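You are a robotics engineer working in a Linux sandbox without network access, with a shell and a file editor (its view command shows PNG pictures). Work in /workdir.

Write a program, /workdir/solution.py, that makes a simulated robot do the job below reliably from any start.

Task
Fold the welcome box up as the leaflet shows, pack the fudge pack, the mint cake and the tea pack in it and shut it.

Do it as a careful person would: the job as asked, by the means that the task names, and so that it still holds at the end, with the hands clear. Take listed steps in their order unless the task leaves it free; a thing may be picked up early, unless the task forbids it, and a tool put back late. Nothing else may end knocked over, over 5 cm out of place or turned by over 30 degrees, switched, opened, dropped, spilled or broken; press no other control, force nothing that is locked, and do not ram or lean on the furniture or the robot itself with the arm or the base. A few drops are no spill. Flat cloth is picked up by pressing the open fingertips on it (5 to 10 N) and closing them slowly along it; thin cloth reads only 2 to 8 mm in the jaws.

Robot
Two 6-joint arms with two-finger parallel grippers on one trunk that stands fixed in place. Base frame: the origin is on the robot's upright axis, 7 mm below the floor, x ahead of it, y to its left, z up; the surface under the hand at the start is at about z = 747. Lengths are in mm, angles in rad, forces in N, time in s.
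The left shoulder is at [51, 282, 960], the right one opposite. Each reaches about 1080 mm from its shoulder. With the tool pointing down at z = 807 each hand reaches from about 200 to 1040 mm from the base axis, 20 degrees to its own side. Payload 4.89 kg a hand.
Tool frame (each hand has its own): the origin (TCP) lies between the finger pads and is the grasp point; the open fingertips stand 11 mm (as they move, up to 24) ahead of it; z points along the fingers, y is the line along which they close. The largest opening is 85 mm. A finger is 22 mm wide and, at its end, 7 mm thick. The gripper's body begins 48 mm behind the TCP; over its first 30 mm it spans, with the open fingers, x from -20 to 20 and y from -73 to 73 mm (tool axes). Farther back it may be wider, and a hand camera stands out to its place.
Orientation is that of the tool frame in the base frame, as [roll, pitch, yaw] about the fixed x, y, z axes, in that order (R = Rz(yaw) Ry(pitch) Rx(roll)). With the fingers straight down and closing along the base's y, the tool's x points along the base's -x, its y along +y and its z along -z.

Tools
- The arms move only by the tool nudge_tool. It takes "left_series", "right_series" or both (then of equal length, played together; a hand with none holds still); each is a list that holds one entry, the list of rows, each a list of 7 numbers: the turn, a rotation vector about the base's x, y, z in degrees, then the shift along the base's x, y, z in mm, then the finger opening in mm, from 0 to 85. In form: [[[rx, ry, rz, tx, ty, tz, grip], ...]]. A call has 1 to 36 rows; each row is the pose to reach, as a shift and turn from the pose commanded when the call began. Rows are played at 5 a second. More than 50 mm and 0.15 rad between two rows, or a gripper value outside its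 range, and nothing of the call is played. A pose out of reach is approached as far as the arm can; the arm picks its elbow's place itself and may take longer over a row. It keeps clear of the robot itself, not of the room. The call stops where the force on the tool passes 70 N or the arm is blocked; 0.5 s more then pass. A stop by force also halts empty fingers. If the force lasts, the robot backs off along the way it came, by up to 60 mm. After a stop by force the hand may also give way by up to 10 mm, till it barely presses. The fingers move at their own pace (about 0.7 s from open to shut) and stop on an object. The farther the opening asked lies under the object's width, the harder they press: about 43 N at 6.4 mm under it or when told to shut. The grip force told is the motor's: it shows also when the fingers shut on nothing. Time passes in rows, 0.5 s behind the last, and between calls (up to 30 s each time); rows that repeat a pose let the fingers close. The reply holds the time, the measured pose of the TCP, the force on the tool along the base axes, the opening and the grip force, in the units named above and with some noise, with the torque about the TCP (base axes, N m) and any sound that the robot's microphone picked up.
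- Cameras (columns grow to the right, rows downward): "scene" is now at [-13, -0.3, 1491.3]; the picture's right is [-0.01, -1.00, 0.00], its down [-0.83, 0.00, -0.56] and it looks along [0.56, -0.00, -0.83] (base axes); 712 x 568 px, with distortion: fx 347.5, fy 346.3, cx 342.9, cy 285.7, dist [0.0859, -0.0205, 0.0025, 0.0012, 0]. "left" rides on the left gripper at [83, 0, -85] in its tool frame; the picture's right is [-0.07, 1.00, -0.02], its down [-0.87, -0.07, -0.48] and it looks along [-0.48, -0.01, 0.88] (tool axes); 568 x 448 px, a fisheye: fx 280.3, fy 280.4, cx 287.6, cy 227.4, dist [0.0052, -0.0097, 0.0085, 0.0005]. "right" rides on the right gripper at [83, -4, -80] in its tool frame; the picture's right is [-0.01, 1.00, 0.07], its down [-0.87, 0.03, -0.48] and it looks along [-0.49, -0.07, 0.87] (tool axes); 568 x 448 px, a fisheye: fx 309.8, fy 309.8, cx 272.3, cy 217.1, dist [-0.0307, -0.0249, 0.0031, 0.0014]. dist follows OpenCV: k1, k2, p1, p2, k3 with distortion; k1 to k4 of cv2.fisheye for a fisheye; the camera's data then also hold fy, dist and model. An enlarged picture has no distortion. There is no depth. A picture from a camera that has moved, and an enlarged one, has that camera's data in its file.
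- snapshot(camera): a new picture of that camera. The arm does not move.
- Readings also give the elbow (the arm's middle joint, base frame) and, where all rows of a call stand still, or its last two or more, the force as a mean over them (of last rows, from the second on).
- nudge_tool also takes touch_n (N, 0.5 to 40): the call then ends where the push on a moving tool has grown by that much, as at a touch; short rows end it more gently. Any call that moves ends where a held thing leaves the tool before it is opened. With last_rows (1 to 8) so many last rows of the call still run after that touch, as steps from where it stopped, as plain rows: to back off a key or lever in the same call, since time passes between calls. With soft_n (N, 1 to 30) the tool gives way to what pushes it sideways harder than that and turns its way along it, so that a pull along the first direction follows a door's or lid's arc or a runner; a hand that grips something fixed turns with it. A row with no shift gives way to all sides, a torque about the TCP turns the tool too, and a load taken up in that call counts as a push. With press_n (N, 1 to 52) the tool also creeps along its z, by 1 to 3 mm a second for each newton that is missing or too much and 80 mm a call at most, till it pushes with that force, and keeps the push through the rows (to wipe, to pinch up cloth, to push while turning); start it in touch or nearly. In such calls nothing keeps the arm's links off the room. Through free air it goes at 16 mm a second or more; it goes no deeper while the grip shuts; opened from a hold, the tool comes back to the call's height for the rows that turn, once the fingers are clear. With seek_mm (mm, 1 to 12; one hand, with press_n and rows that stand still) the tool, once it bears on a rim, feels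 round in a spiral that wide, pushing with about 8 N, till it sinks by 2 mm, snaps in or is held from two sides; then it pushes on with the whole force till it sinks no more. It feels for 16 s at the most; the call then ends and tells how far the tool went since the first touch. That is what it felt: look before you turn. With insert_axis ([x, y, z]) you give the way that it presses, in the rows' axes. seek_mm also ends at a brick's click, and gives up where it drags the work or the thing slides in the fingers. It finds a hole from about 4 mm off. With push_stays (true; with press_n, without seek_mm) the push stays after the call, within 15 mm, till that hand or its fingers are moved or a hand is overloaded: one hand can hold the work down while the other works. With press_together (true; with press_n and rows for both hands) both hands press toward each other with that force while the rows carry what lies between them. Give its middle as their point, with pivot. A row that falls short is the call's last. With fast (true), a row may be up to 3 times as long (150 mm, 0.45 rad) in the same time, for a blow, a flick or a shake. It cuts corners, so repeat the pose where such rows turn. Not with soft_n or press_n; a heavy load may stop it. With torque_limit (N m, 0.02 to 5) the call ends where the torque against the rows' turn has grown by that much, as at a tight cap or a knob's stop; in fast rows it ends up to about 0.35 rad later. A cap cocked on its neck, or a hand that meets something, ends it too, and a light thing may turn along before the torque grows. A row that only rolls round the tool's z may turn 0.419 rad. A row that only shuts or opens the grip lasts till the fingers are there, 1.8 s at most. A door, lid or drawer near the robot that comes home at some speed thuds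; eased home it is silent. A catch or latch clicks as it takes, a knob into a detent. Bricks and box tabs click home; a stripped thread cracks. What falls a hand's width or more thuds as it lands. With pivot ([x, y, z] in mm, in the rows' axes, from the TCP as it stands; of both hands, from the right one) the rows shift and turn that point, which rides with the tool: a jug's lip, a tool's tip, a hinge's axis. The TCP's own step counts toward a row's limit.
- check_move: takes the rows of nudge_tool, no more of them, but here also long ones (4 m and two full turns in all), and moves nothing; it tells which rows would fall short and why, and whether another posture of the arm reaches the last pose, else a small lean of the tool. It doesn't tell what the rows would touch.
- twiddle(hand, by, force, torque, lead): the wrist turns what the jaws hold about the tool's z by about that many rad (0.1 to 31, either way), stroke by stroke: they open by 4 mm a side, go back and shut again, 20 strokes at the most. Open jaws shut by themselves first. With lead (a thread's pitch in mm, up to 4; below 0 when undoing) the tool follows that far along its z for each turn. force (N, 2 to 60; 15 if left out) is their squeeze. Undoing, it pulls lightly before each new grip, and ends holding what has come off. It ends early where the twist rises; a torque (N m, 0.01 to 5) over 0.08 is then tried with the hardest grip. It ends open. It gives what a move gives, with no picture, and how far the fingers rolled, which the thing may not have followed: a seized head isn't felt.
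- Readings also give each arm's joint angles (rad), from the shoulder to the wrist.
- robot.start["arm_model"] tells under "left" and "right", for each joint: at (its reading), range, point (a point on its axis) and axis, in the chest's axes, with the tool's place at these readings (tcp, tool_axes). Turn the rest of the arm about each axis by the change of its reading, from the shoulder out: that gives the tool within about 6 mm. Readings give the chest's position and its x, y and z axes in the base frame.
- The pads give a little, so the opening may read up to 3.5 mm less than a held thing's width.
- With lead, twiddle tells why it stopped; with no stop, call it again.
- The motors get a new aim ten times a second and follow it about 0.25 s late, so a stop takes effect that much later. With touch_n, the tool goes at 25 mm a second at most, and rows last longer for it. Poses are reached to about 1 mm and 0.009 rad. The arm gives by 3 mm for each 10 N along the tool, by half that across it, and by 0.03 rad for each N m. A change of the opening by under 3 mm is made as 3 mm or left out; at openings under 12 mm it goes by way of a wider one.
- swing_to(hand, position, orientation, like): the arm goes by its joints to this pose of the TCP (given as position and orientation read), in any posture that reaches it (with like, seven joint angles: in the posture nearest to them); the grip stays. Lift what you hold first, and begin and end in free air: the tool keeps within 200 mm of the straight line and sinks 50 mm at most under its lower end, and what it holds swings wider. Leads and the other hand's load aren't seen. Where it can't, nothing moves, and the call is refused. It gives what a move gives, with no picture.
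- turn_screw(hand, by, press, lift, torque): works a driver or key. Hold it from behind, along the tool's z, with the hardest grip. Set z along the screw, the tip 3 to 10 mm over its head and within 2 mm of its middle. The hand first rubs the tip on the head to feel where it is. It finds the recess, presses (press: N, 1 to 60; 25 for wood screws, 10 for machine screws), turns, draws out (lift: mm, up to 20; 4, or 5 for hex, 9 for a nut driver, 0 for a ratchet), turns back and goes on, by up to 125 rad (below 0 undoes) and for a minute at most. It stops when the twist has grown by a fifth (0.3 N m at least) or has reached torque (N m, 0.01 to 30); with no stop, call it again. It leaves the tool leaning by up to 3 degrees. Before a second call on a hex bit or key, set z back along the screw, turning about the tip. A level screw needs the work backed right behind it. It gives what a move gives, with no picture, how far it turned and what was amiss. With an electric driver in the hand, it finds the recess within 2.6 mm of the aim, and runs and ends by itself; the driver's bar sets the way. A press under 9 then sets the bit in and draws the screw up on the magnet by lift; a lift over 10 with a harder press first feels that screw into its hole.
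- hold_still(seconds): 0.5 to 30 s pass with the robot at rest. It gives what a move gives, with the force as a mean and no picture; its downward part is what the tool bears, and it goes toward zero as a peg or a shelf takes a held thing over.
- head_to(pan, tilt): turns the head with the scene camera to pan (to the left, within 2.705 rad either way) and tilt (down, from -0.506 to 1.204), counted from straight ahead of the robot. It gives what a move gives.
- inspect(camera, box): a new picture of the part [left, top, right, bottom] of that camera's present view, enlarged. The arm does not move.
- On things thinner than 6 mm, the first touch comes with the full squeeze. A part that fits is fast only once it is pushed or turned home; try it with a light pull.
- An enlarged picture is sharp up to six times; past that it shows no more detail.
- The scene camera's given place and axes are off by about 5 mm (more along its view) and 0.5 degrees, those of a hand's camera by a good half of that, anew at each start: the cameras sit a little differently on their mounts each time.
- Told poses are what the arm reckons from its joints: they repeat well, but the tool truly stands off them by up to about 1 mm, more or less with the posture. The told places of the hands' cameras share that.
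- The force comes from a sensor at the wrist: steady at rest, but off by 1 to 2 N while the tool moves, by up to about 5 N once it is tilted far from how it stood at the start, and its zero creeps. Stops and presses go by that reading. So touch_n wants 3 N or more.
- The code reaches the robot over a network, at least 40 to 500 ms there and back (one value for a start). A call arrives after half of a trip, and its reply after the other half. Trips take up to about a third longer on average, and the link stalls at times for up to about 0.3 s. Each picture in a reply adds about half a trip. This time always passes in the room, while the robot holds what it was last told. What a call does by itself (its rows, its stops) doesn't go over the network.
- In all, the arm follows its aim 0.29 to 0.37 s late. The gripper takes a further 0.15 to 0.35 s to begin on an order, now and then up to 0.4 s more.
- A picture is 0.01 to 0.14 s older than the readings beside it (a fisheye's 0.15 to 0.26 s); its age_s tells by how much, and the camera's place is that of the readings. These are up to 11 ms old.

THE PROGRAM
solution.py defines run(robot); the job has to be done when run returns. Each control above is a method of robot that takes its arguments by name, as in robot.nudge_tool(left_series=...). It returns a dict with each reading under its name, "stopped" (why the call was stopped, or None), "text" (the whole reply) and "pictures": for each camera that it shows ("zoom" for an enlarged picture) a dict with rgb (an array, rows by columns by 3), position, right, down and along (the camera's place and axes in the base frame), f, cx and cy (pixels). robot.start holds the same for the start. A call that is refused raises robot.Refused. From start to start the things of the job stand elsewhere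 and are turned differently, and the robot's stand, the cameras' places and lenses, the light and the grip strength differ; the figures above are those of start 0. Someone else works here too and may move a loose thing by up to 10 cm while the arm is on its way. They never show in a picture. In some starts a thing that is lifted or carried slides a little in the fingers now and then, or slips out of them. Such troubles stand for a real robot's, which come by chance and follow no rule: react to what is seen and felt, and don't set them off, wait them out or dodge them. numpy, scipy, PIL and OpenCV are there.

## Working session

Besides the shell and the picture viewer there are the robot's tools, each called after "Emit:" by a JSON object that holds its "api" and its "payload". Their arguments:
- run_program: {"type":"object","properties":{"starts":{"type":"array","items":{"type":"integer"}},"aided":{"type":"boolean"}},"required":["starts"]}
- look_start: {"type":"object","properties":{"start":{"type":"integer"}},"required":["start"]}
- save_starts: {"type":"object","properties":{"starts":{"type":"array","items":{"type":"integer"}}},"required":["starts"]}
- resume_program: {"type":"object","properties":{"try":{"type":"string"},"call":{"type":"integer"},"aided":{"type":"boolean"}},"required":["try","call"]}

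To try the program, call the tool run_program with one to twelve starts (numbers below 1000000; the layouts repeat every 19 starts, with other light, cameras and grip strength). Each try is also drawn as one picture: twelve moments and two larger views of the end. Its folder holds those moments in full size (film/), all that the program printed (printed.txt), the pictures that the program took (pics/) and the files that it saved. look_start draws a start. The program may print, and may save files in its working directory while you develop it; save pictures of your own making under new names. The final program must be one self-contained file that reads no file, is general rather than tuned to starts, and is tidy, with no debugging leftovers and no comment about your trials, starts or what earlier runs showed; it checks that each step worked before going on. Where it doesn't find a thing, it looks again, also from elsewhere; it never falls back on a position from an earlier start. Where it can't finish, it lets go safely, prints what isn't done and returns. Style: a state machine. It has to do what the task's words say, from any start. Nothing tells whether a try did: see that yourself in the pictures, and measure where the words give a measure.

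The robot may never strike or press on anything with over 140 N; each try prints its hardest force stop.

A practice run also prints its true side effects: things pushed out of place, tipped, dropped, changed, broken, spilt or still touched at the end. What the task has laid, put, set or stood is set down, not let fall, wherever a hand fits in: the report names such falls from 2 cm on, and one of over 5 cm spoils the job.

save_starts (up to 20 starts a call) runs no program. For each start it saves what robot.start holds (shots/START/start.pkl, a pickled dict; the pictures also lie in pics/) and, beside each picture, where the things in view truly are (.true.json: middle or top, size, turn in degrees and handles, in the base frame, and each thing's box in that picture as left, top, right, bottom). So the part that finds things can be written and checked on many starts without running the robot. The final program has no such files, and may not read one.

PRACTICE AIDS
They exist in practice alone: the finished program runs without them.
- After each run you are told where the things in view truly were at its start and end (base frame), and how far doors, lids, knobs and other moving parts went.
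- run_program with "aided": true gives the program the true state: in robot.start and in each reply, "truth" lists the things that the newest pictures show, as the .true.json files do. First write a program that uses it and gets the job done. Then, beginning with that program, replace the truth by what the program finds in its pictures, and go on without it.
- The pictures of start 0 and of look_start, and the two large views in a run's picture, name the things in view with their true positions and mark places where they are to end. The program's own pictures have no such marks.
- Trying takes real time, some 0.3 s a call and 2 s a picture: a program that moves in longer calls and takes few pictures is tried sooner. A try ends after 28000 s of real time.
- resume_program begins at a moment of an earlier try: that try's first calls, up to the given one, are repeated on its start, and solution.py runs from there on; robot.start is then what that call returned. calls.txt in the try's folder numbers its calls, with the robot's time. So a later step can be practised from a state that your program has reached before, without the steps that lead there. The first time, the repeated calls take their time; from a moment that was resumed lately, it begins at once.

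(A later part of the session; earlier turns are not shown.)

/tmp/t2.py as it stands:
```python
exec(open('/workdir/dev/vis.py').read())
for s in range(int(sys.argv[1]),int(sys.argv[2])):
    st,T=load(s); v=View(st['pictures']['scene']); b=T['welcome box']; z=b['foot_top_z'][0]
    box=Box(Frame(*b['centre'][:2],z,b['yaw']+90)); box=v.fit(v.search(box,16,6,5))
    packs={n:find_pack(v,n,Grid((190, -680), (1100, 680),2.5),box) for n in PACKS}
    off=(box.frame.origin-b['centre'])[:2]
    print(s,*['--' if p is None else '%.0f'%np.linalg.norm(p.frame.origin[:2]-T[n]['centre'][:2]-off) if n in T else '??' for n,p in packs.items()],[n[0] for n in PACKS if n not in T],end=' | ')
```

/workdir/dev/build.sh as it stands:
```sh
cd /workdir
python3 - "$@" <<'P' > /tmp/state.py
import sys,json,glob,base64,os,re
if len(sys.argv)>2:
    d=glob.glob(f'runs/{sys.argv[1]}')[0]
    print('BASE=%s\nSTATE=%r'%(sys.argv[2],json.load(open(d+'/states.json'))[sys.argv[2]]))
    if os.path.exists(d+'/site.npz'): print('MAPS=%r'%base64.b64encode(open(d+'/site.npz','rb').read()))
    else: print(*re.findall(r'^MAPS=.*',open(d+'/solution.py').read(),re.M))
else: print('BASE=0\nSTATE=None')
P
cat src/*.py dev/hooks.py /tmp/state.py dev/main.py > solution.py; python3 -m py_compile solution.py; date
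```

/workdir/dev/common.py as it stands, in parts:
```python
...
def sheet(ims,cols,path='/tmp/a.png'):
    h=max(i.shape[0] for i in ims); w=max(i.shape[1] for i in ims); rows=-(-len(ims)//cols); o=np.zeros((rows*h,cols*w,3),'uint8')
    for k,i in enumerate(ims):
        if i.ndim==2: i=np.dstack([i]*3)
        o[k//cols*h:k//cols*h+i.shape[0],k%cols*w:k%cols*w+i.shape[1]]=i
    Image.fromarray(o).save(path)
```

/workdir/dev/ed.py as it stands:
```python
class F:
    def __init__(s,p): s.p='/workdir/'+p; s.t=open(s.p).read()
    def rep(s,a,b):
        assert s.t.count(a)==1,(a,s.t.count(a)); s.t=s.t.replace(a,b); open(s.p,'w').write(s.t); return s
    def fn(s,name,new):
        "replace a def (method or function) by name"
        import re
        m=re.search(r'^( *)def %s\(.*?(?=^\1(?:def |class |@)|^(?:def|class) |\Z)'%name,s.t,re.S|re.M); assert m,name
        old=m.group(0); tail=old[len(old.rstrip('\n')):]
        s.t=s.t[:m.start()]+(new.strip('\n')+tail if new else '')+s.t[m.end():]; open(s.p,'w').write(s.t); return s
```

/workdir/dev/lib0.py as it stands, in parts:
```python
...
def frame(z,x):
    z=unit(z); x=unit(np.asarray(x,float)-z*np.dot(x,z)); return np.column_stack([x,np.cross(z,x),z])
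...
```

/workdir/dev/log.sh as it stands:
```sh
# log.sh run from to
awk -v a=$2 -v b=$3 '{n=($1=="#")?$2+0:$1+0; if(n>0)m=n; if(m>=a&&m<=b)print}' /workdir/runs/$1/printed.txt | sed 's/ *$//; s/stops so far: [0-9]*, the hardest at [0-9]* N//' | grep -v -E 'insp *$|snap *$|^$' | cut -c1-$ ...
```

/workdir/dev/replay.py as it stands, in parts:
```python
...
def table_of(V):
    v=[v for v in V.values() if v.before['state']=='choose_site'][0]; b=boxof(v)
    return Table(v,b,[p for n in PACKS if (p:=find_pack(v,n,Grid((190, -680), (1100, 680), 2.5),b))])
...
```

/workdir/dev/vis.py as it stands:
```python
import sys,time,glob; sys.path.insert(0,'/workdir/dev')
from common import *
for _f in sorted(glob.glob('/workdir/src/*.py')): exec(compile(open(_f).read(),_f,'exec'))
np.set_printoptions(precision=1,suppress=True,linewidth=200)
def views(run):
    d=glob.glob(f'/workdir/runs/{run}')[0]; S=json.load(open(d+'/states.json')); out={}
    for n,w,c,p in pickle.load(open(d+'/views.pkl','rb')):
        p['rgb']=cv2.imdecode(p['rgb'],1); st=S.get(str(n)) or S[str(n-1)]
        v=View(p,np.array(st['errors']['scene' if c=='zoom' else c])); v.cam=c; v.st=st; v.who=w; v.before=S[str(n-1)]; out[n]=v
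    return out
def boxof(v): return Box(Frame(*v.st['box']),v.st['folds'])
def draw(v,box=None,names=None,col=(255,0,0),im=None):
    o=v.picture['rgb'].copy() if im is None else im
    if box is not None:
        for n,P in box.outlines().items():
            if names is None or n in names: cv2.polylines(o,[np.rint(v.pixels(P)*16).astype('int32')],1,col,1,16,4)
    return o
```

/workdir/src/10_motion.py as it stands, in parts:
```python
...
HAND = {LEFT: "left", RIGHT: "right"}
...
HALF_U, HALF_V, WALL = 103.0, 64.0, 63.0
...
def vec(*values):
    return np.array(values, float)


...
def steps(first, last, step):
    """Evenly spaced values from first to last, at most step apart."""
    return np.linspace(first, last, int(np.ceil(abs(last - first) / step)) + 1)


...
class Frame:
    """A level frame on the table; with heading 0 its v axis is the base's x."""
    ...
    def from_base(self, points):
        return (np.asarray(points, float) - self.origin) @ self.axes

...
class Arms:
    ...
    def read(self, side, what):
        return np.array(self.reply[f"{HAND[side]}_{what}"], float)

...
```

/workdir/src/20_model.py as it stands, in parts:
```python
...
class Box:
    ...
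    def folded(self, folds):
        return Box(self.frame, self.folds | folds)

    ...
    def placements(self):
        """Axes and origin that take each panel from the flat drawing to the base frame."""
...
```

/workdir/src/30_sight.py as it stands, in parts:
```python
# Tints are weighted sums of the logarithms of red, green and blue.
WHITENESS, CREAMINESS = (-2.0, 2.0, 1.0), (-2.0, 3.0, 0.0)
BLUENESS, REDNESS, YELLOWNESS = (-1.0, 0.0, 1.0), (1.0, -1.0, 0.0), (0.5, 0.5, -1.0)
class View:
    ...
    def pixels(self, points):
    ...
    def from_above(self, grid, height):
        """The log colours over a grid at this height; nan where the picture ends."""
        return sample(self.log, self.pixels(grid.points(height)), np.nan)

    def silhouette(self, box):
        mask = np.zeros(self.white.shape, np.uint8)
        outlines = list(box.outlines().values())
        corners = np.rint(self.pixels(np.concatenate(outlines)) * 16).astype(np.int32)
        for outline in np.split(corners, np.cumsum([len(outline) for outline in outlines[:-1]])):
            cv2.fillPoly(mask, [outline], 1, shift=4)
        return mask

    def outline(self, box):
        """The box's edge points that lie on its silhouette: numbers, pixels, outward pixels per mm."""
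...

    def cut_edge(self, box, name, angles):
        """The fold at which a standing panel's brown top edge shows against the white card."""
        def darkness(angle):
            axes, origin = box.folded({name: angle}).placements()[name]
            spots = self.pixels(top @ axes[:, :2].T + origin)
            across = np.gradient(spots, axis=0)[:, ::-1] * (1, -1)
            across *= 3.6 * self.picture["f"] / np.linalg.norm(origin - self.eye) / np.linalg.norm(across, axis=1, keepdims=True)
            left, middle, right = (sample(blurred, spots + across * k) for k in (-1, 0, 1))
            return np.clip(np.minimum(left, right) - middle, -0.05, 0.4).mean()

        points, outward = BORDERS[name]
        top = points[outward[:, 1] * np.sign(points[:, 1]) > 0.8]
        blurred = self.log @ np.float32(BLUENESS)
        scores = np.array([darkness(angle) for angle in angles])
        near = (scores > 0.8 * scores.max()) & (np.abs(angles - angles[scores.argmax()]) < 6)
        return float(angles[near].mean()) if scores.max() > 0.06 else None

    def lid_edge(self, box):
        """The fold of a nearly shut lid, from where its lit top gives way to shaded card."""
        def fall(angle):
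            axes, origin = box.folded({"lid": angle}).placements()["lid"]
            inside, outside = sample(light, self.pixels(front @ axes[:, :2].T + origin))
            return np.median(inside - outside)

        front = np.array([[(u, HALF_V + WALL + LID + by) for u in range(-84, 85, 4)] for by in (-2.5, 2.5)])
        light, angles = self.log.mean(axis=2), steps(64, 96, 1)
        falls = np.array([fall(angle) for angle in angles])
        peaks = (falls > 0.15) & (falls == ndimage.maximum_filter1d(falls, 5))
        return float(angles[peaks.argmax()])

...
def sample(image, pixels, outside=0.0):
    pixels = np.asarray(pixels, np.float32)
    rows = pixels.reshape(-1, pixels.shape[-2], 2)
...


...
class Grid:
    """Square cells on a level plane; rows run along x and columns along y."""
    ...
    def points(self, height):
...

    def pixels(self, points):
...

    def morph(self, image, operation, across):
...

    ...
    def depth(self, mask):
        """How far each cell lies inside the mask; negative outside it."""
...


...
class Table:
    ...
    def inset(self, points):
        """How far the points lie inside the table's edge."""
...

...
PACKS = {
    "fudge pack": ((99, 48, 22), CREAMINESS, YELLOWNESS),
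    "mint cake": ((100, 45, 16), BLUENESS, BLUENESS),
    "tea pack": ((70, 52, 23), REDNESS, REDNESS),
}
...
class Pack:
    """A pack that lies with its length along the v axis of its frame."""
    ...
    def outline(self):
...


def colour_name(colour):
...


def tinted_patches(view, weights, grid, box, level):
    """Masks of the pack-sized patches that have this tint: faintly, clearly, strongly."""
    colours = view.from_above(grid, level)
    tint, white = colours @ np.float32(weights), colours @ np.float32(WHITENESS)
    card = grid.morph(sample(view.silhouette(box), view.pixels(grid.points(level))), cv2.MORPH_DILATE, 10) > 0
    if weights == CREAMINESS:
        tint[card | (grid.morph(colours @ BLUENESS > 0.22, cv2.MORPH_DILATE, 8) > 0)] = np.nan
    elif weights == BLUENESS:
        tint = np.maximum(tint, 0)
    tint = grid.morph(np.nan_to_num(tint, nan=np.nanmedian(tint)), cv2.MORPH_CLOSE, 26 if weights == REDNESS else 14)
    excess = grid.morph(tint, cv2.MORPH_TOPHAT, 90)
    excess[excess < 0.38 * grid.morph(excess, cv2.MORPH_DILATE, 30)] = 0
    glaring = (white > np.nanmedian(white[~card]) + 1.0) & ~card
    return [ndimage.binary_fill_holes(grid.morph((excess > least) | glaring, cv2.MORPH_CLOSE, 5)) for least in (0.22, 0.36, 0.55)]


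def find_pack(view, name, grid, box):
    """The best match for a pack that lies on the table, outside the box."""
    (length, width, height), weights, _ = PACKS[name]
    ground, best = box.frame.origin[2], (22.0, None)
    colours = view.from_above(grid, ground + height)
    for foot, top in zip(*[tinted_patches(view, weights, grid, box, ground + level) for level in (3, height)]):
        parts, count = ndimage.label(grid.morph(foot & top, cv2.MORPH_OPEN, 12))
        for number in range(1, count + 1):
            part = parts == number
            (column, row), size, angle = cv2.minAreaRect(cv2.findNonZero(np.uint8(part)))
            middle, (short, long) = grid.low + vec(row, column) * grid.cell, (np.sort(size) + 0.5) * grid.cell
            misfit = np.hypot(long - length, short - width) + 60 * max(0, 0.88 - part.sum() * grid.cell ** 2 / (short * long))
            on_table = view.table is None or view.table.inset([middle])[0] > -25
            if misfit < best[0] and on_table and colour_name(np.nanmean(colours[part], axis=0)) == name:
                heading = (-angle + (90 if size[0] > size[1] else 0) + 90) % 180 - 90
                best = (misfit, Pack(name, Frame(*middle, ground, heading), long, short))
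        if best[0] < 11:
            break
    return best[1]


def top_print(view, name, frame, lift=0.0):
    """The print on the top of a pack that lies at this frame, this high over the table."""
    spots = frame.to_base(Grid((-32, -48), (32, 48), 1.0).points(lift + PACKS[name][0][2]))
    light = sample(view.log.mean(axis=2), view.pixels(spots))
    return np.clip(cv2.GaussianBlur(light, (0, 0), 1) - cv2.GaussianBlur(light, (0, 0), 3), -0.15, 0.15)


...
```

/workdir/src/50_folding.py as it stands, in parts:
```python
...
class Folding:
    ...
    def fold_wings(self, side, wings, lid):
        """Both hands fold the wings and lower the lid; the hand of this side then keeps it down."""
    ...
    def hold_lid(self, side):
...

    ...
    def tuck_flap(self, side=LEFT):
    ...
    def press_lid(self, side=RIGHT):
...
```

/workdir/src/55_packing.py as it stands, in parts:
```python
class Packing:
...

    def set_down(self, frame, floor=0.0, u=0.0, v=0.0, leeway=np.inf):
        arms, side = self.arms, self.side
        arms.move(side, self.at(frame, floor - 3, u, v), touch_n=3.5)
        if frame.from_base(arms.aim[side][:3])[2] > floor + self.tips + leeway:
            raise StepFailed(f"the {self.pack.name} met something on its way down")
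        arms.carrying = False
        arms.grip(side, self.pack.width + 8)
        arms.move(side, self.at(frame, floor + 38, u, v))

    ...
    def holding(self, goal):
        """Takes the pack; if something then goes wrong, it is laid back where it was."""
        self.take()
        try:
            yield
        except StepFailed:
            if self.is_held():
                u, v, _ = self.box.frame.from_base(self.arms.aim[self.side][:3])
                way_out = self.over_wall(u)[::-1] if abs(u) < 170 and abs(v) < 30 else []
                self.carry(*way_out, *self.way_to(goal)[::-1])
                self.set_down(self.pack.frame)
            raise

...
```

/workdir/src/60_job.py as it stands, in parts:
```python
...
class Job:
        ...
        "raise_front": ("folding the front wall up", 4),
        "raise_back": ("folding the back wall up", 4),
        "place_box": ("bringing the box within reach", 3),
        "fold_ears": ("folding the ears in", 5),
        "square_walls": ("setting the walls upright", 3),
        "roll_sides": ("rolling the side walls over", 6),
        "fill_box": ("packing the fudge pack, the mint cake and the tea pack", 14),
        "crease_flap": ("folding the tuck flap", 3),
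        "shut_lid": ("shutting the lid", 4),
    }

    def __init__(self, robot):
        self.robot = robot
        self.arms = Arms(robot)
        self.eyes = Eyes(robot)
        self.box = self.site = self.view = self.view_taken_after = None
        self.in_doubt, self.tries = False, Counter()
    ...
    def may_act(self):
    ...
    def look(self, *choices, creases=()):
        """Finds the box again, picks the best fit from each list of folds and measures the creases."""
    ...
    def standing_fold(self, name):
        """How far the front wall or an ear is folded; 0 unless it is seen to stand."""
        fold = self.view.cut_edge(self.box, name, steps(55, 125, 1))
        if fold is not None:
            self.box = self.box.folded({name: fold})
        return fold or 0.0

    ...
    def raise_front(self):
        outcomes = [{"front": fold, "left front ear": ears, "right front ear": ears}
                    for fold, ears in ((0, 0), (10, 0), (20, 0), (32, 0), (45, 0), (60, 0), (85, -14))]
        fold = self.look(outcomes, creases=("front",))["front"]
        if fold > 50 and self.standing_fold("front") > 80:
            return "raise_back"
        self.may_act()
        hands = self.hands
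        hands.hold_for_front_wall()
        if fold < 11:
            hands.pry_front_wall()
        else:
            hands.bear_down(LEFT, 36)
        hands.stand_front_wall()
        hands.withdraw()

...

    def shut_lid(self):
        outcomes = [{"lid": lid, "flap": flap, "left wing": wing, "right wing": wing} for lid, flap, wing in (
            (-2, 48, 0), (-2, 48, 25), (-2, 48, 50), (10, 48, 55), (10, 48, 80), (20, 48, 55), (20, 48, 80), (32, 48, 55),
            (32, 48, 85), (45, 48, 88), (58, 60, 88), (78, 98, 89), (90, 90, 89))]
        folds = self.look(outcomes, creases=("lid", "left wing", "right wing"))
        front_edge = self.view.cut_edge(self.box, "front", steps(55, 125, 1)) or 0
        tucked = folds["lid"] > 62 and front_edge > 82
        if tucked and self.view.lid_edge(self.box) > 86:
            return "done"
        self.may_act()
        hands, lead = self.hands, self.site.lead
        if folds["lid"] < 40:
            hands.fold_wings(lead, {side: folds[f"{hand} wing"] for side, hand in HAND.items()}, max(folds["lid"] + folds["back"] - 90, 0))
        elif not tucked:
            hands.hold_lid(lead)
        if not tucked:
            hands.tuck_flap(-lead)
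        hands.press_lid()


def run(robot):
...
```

View /tmp/a.png

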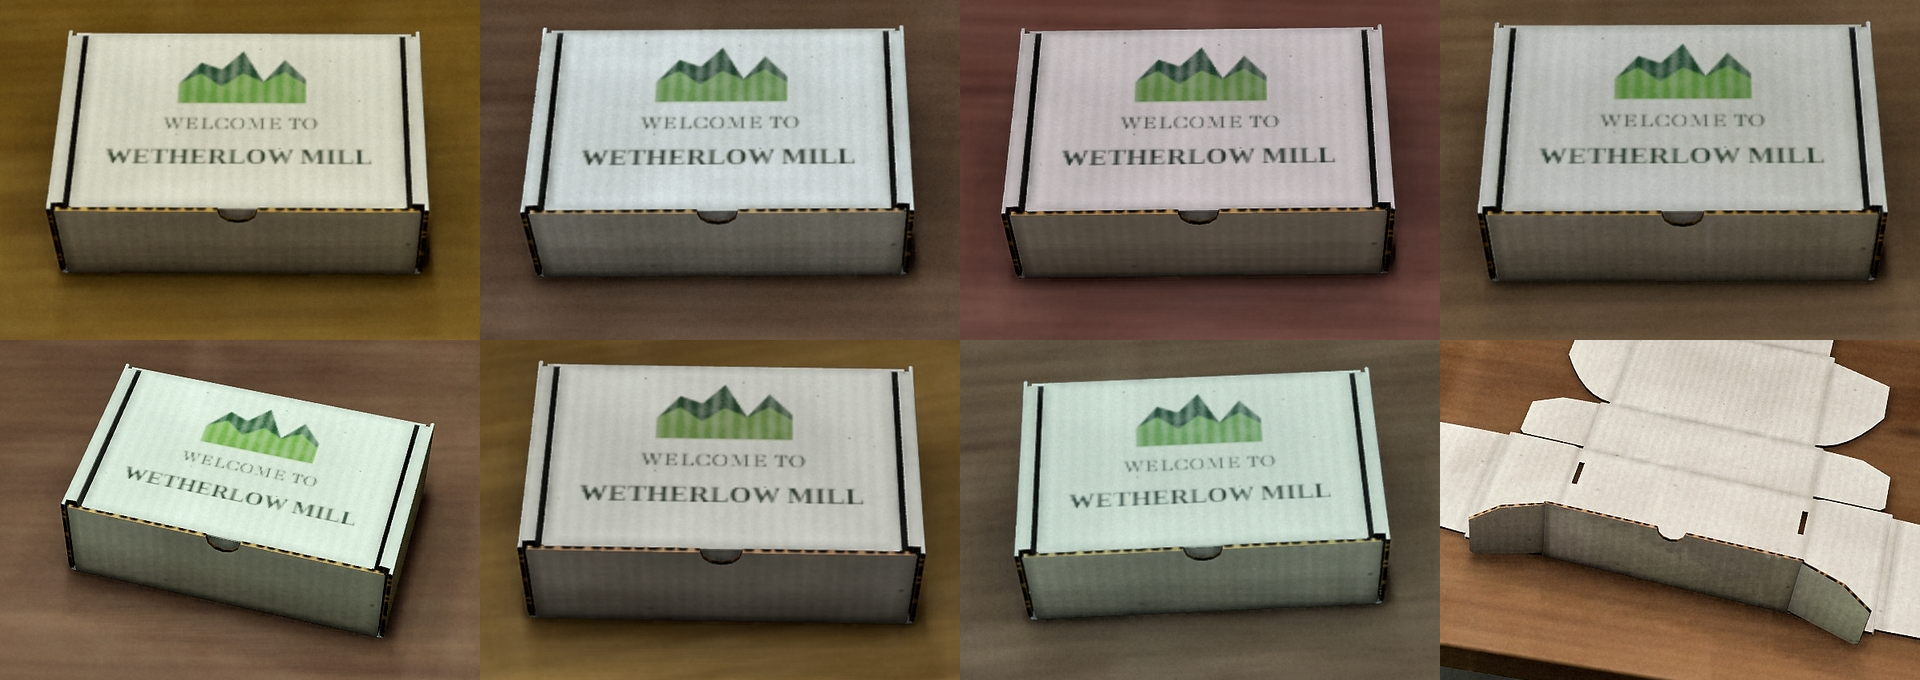

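```bash
cd /workdir && cat > dev/packs.py <<'P'
"packs.py glob: find_pack on all recorded scene glances vs truth"
import sys; G=sys.argv[1]; sys.argv=['',"none"]
exec(open('/workdir/dev/replay.py').read())
ims=[]; grid=Grid((190, -680), (1100, 680), 2.5); E_=[]
for d in sorted(glob.glob('/workdir/runs/'+G)):
    r=d.split('/')[-1]; V=views(r); T=table_of(V); last=None
    for n,v in V.items():
        if v.who!='glances' or v.before['state']=='find_blank': continue
        b=boxof(v); v.table=None if v.before['state']=='choose_site' else T; key=[v.st['T'][k]['centre'] for k in PACKS]
        if last is not None and np.abs(np.array(key)-last).max()<10: continue
        last=np.array(key)
        for k in PACKS:
            t=v.st['T'][k]
            if np.abs(b.frame.from_base(t['centre'])[:2]).max()<100: continue
            p=find_pack(v,k,grid,b); e=p and np.linalg.norm(p.frame.origin[:2]-t['centre'][:2]); E_.append(e or 99)
            if e is None or e>9:
                print(r,n,k,t['centre'],p and (p.frame.origin,round(p.length),round(p.width)))
                o=np.nan_to_num(np.exp(v.from_above(grid,b.frame.origin[2]+20))-10).clip(0,255).astype('uint8')
                if p: cv2.polylines(o,[grid.pixels(p.outline()).astype('int32')],1,(255,0,255))
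                ims.append(o[::-1,::-1].copy())
print(len(E_),np.percentile(E_,(50,90)))
if ims: sheet(ims[:6],3)
P
python3 dev/packs.py '06[23]*'
```

```text
062_start14 20 mint cake [757.0, 368.0, 740.0] (array([222.4, 358.3, 731.4]), 98, 46)
062_start3 35 fudge pack [569.0, -309.0, 749.0] (array([ 578.1, -309.3,  737.7]), 97, 45)
062_start3 49 fudge pack [569.0, -309.0, 749.0] (array([ 578.4, -309.4,  737.7]), 98, 45)
063_start14 20 mint cake [757.0, 368.0, 740.0] (array([ 221.3, -352.5,  731.5]), 95, 47)
063_start14 38 fudge pack [813.0, -467.0, 743.0] (array([1078.8, -147.5,  731.5]), 91, 39)
063_start14 57 fudge pack [814.0, -467.0, 743.0] None
063_start14 57 tea pack [826.0, -469.0, 766.0] None
139 [3.7 8. ]
```

View /tmp/a.png

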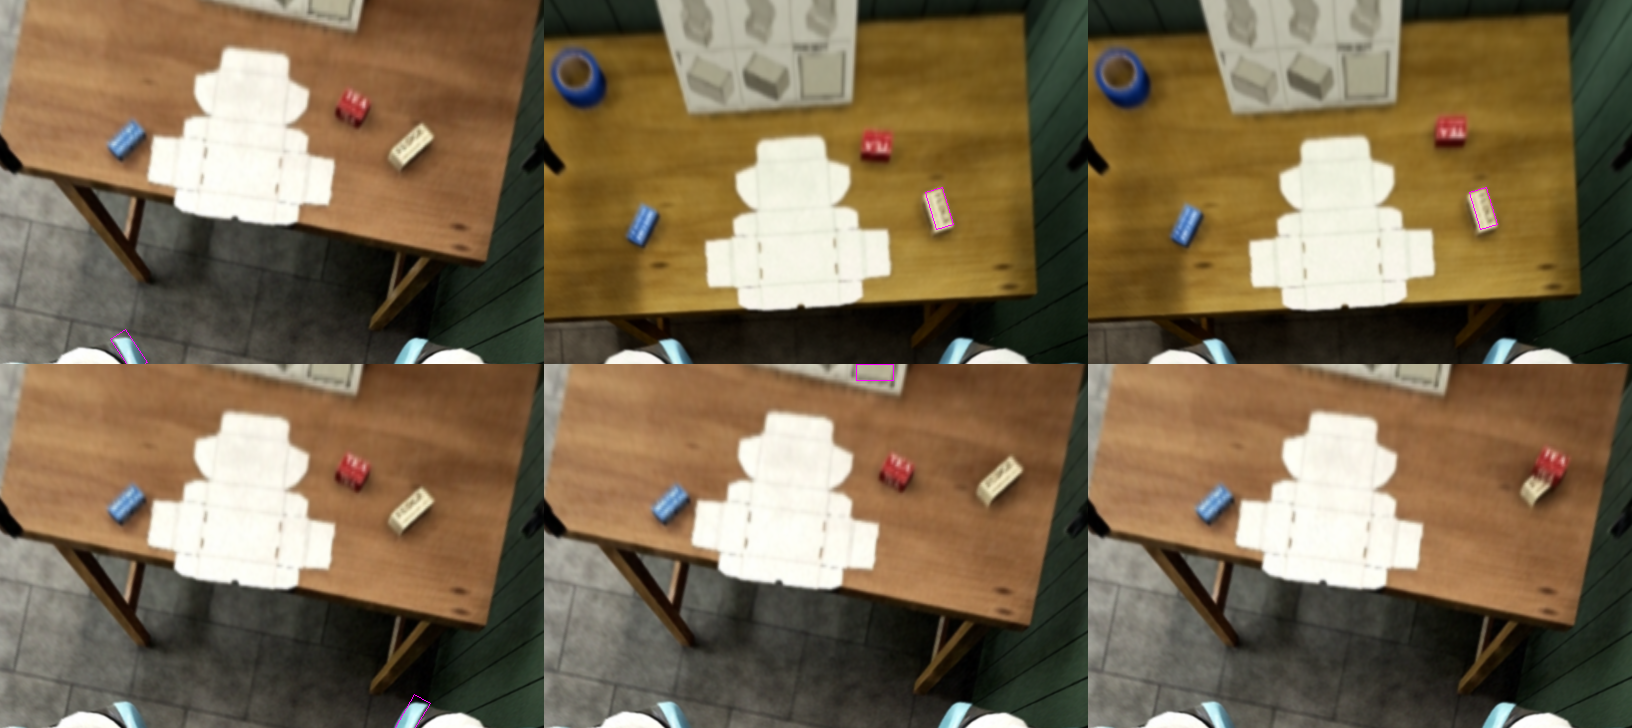

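```bash
cd /workdir && python3 - <<'P'
exec(open('dev/ed.py').read())
f=F('src/30_sight.py')
f.fn('tinted_patches','''
def tinted_patches(view, weights, grid, box, level):
    """The tint over the grid, and masks of the pack-sized patches that have it: faintly, clearly, strongly."""
    colours = view.from_above(grid, level)
    tint, white = colours @ np.float32(weights), colours @ np.float32(WHITENESS)
    card = grid.morph(sample(view.silhouette(box), view.pixels(grid.points(level))), cv2.MORPH_DILATE, 10) > 0
    if weights == CREAMINESS:
        tint[card | (grid.morph(colours @ BLUENESS > 0.22, cv2.MORPH_DILATE, 8) > 0)] = np.nan
    elif weights == BLUENESS:
        tint = np.maximum(tint, 0)
    unlettered = grid.morph(np.nan_to_num(tint, nan=np.nanmedian(tint)), cv2.MORPH_CLOSE, 26 if weights == REDNESS else 14)
    excess = grid.morph(unlettered, cv2.MORPH_TOPHAT, 90)
    excess[excess < 0.38 * grid.morph(excess, cv2.MORPH_DILATE, 30)] = 0
    glaring = (white > np.nanmedian(white[~card]) + 1.0) & ~card
    return tint, [ndimage.binary_fill_holes(grid.morph((excess > least) | glaring, cv2.MORPH_CLOSE, 5)) for least in (0.22, 0.36, 0.55)]
''')
f.fn('find_pack','''
def find_pack(view, name, grid, box):
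    """The best match for a pack that lies on the table, outside the box."""
    (length, width, height), weights, _ = PACKS[name]
    ground, best = box.frame.origin[2], (26.0, None)
    colours = view.from_above(grid, ground + height)
    (_, feet), (tint, tops) = [tinted_patches(view, weights, grid, box, ground + level) for level in (3, height)]
    for foot, top in zip(feet, tops):
        parts, count = ndimage.label(grid.morph(foot & top, cv2.MORPH_OPEN, 12))
        for number in set(range(1, count + 1)) - {*parts[[0, -1]].flat, *parts[:, [0, -1]].flat}:
            part = parts == number
            (column, row), size, angle = cv2.minAreaRect(cv2.findNonZero(np.uint8(part)))
            middle, (short, long) = grid.low + vec(row, column) * grid.cell, (np.sort(size) + 0.5) * grid.cell
            misfit = np.hypot(long - length, short - width) + 60 * max(0, 0.88 - part.sum() * grid.cell ** 2 / (short * long))
            on_table = view.table is None or view.table.inset([middle])[0] > -25
            if misfit > best[0] or not on_table or colour_name(np.nanmean(colours[part], axis=0)) != name:
                continue
            around = np.abs(grid.depth(part) + 22) < 8
            lead = np.nanmedian(tint[part]) - np.nanpercentile(tint[around], 70)
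            misfit += 50 * max(0.4 - lead, 0)
            if misfit < best[0]:
                heading = (-angle + (90 if size[0] > size[1] else 0) + 90) % 180 - 90
                best = (misfit, Pack(name, Frame(*middle, ground, heading), long, short))
        if best[0] < 11:
            break
    return best[1]
''')
f.rep('''    def lid_edge(self, box):''','''    def logo_fold(self, box):
        """Roughly how far the lid is down, from where its green logo shows; 0 if it does not show."""
        def greenness(angle):
            axes, origin = box.folded({"lid": angle}).placements()["lid"]
            logo, beside = sample(green, self.pixels(spots @ axes[:, :2].T + origin))
            return logo.mean() - beside.mean()

        spots = np.array([[(u + by, HALF_V + WALL + v) for u in range(-12, 13, 4) for v in range(22, 53, 3)] for by in (0, 62)])
        green, angles = self.log @ np.float32(GREENNESS), steps(30, 100, 2)
        scores = np.array([greenness(angle) for angle in angles])
        return float(angles[scores.argmax()]) if scores.max() > 0.12 else 0.0

    def lid_edge(self, box):''')
f.rep("WHITENESS, CREAMINESS = (-2.0, 2.0, 1.0), (-2.0, 3.0, 0.0)","WHITENESS, CREAMINESS, GREENNESS = (-2.0, 2.0, 1.0), (-2.0, 3.0, 0.0), (-0.7, 1.0, -0.3)")
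P
python3 dev/packs.py '06[23]*'; python3 /tmp/t2.py 0 12
cat > /tmp/t7.py <<'P'
import sys; sys.argv=['',"none"]
exec(open('/workdir/dev/replay.py').read())
for d in sorted(glob.glob('/workdir/runs/06[0-3]*')):
    r=d.split('/')[-1]; V=views(r); out=[]
    for n,v in V.items():
        if v.cam=='zoom' and v.before['state']=='shut_lid':
            b=boxof(v); A=v.st['A']; out.append('%.0f:%.0f,%.0f,%s'%(A['lid'],v.logo_fold(b),v.lid_edge(b),v.cut_edge(b,'front',steps(55,125,1))))
    if out: print(r,*out)
P
echo; python3 /tmp/t7.py
```

```text
062_start3 35 fudge pack [569.0, -309.0, 749.0] (array([ 578.1, -309.3,  737.7]), 97, 45)
062_start3 49 fudge pack [569.0, -309.0, 749.0] (array([ 578.4, -309.4,  737.7]), 98, 45)
063_start14 57 fudge pack [814.0, -467.0, 743.0] None
063_start14 57 tea pack [826.0, -469.0, 766.0] (array([ 849. , -482. ,  731.5]), 80, 50)
139 [3.7 7.4]
0 11 4 0 [] | 1 7 3 2 [] | 2 9 3 3 [] | 3 5 4 6 [] | 4 3 2 3 [] | 5 4 4 3 [] | 6 7 3 1 [] | 7 10 5 2 [] | 8 5 6 8 [] | 9 655 3 6 [] | 10 2 1 3 [] | 11 3 15 6 [] | 
060_start0 90:92,92,88.0 90:92,92,88.0 90:92,92,88.0 90:92,92,88.0
061_start1 76:76,64,70.0 76:76,64,70.0 76:76,64,71.0 77:78,64,67.0
061_start2 90:92,92,88.0
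061_start3 4:0,64,None 5:0,64,None 14:0,95,87.5 14:0,95,86.5 14:0,95,86.5 14:0,95,86.5 14:0,95,86.5 14:0,95,86.5
061_start5 -1:0,91,89.0 20:0,91,89.0 20:0,90,90.0 21:0,91,89.5 21:0,91,89.0
061_start6 76:78,64,72.0 76:78,64,73.0 76:76,64,74.0 76:78,64,73.5
062_start12 -2:0,90,90.0 90:90,91,88.5
063_start1 -0:0,90,90.0 90:90,91,88.5
063_start10 -3:0,92,89.5 90:90,91,88.5
063_start12 -1:0,90,90.0 90:90,91,89.0 90:90,71,88.5 90:90,71,88.5 90:90,92,88.5
063_start17 -1:0,91,90.0 90:90,93,88.0 90:90,91,89.0 90:90,91,89.0 90:90,91,89.0
063_start3 -1:0,92,89.5 90:90,93,88.5 90:90,93,88.5 90:90,93,88.5 90:90,93,88.5
063_start6 -1:0,93,89.0 90:92,93,88.0
063_start8 -1:0,90,90.0 90:90,91,88.5
```

```bash
cd /workdir && python3 - <<'P'
exec(open('dev/ed.py').read())
f=F('src/30_sight.py')
f.fn('lid_edge','')
f.rep('"""Roughly how far the lid','"""How far the lid').rep("steps(30, 100, 2)","steps(30, 100, 1)")
f=F('src/60_job.py')
f.fn('shut_lid','''
    def shut_lid(self):
        outcomes = [{"lid": lid, "flap": flap, "left wing": wing, "right wing": wing} for lid, flap, wing in (
            (-2, 48, 0), (-2, 48, 25), (-2, 48, 50), (10, 48, 55), (10, 48, 80), (20, 48, 55), (20, 48, 80), (32, 48, 55),
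            (32, 48, 85), (45, 48, 88), (90, 90, 89))]
        folds = self.look(outcomes, creases=("lid", "left wing", "right wing"))
        lid = self.view.logo_fold(self.box) or folds["lid"]
        tucked = lid > 68 and (self.view.cut_edge(self.box, "front") or 0) > 82
        if tucked and lid > 87:
            return "done"
        self.may_act()
        hands, lead = self.hands, self.site.lead
        if lid < 40:
            hands.fold_wings(lead, {side: folds[f"{hand} wing"] for side, hand in HAND.items()}, max(lid, 0))
        elif not tucked:
            hands.hold_lid(lead)
        if not tucked:
            hands.tuck_flap(-lead)
        hands.press_lid()
''')
f.rep("cut_edge(self.box, name, steps(55, 125, 1))","cut_edge(self.box, name)")
f.rep('if fold > 50 and self.standing_fold("front") > 80:','if fold > 25 and self.standing_fold("front") > 80:')
f.rep('''        fold = self.look(outcomes, creases=("front",))["front"]
        if fold > 25 and self.standing_fold("front") > 80:
''','''        fold = self.look(outcomes, creases=("front",))["front"]
        if fold > 25 and self.standing_fold("front") > 80:
            self.box = self.box.folded({"left front ear": -14, "right front ear": -14})
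''')
f=F('src/30_sight.py')
f.rep("def cut_edge(self, box, name, angles):","def cut_edge(self, box, name):")
f.rep("        blurred = self.log @ np.float32(BLUENESS)\n","        blue, angles = self.log @ np.float32(BLUENESS), steps(55, 125, 1)\n").rep("sample(blurred,","sample(blue,")
f=F('src/55_packing.py')
f.rep("def set_down(self, frame, floor=0.0, u=0.0, v=0.0, leeway=np.inf):","def set_down(self, frame, floor=0.0, u=0.0, v=0.0, leeway=13.0):")
f.rep("self.set_down(self.pack.frame)","self.set_down(self.pack.frame, leeway=np.inf)")
P
sh dev/build.sh; sh dev/log.sh 063_start10 44 52 150; python3 - <<'P'
exec(open('/workdir/dev/vis.py').read())
V=views('063_start10'); sheet([V[n].picture['rgb'] for n in V if 44<n<56 and V[n].cam in('left','right')],3)
P
```

```text
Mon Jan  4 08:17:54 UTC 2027
44 78s line_up r(217,-242,94.7) F(-1,-1,0)
#    seen t 68x50 off 1.7 [ 0.3 -0.7 10.9]
46 81s line_up r(166,-229,38.0) F(0,-1,1) t@527,-46,747,149,t0
#    print inf [-20.1 -79.4  -0.1] 0
48 82s line_up r(218,-244,95.6) F(-0,-1,-0)
Trouble with moving the packs out of the way: the tea pack is not where it should be
50 87s withdraw l(-122,217,299.9) F(0,1,-0) r(83,-556,299.9) F(-0,-0,0)
```

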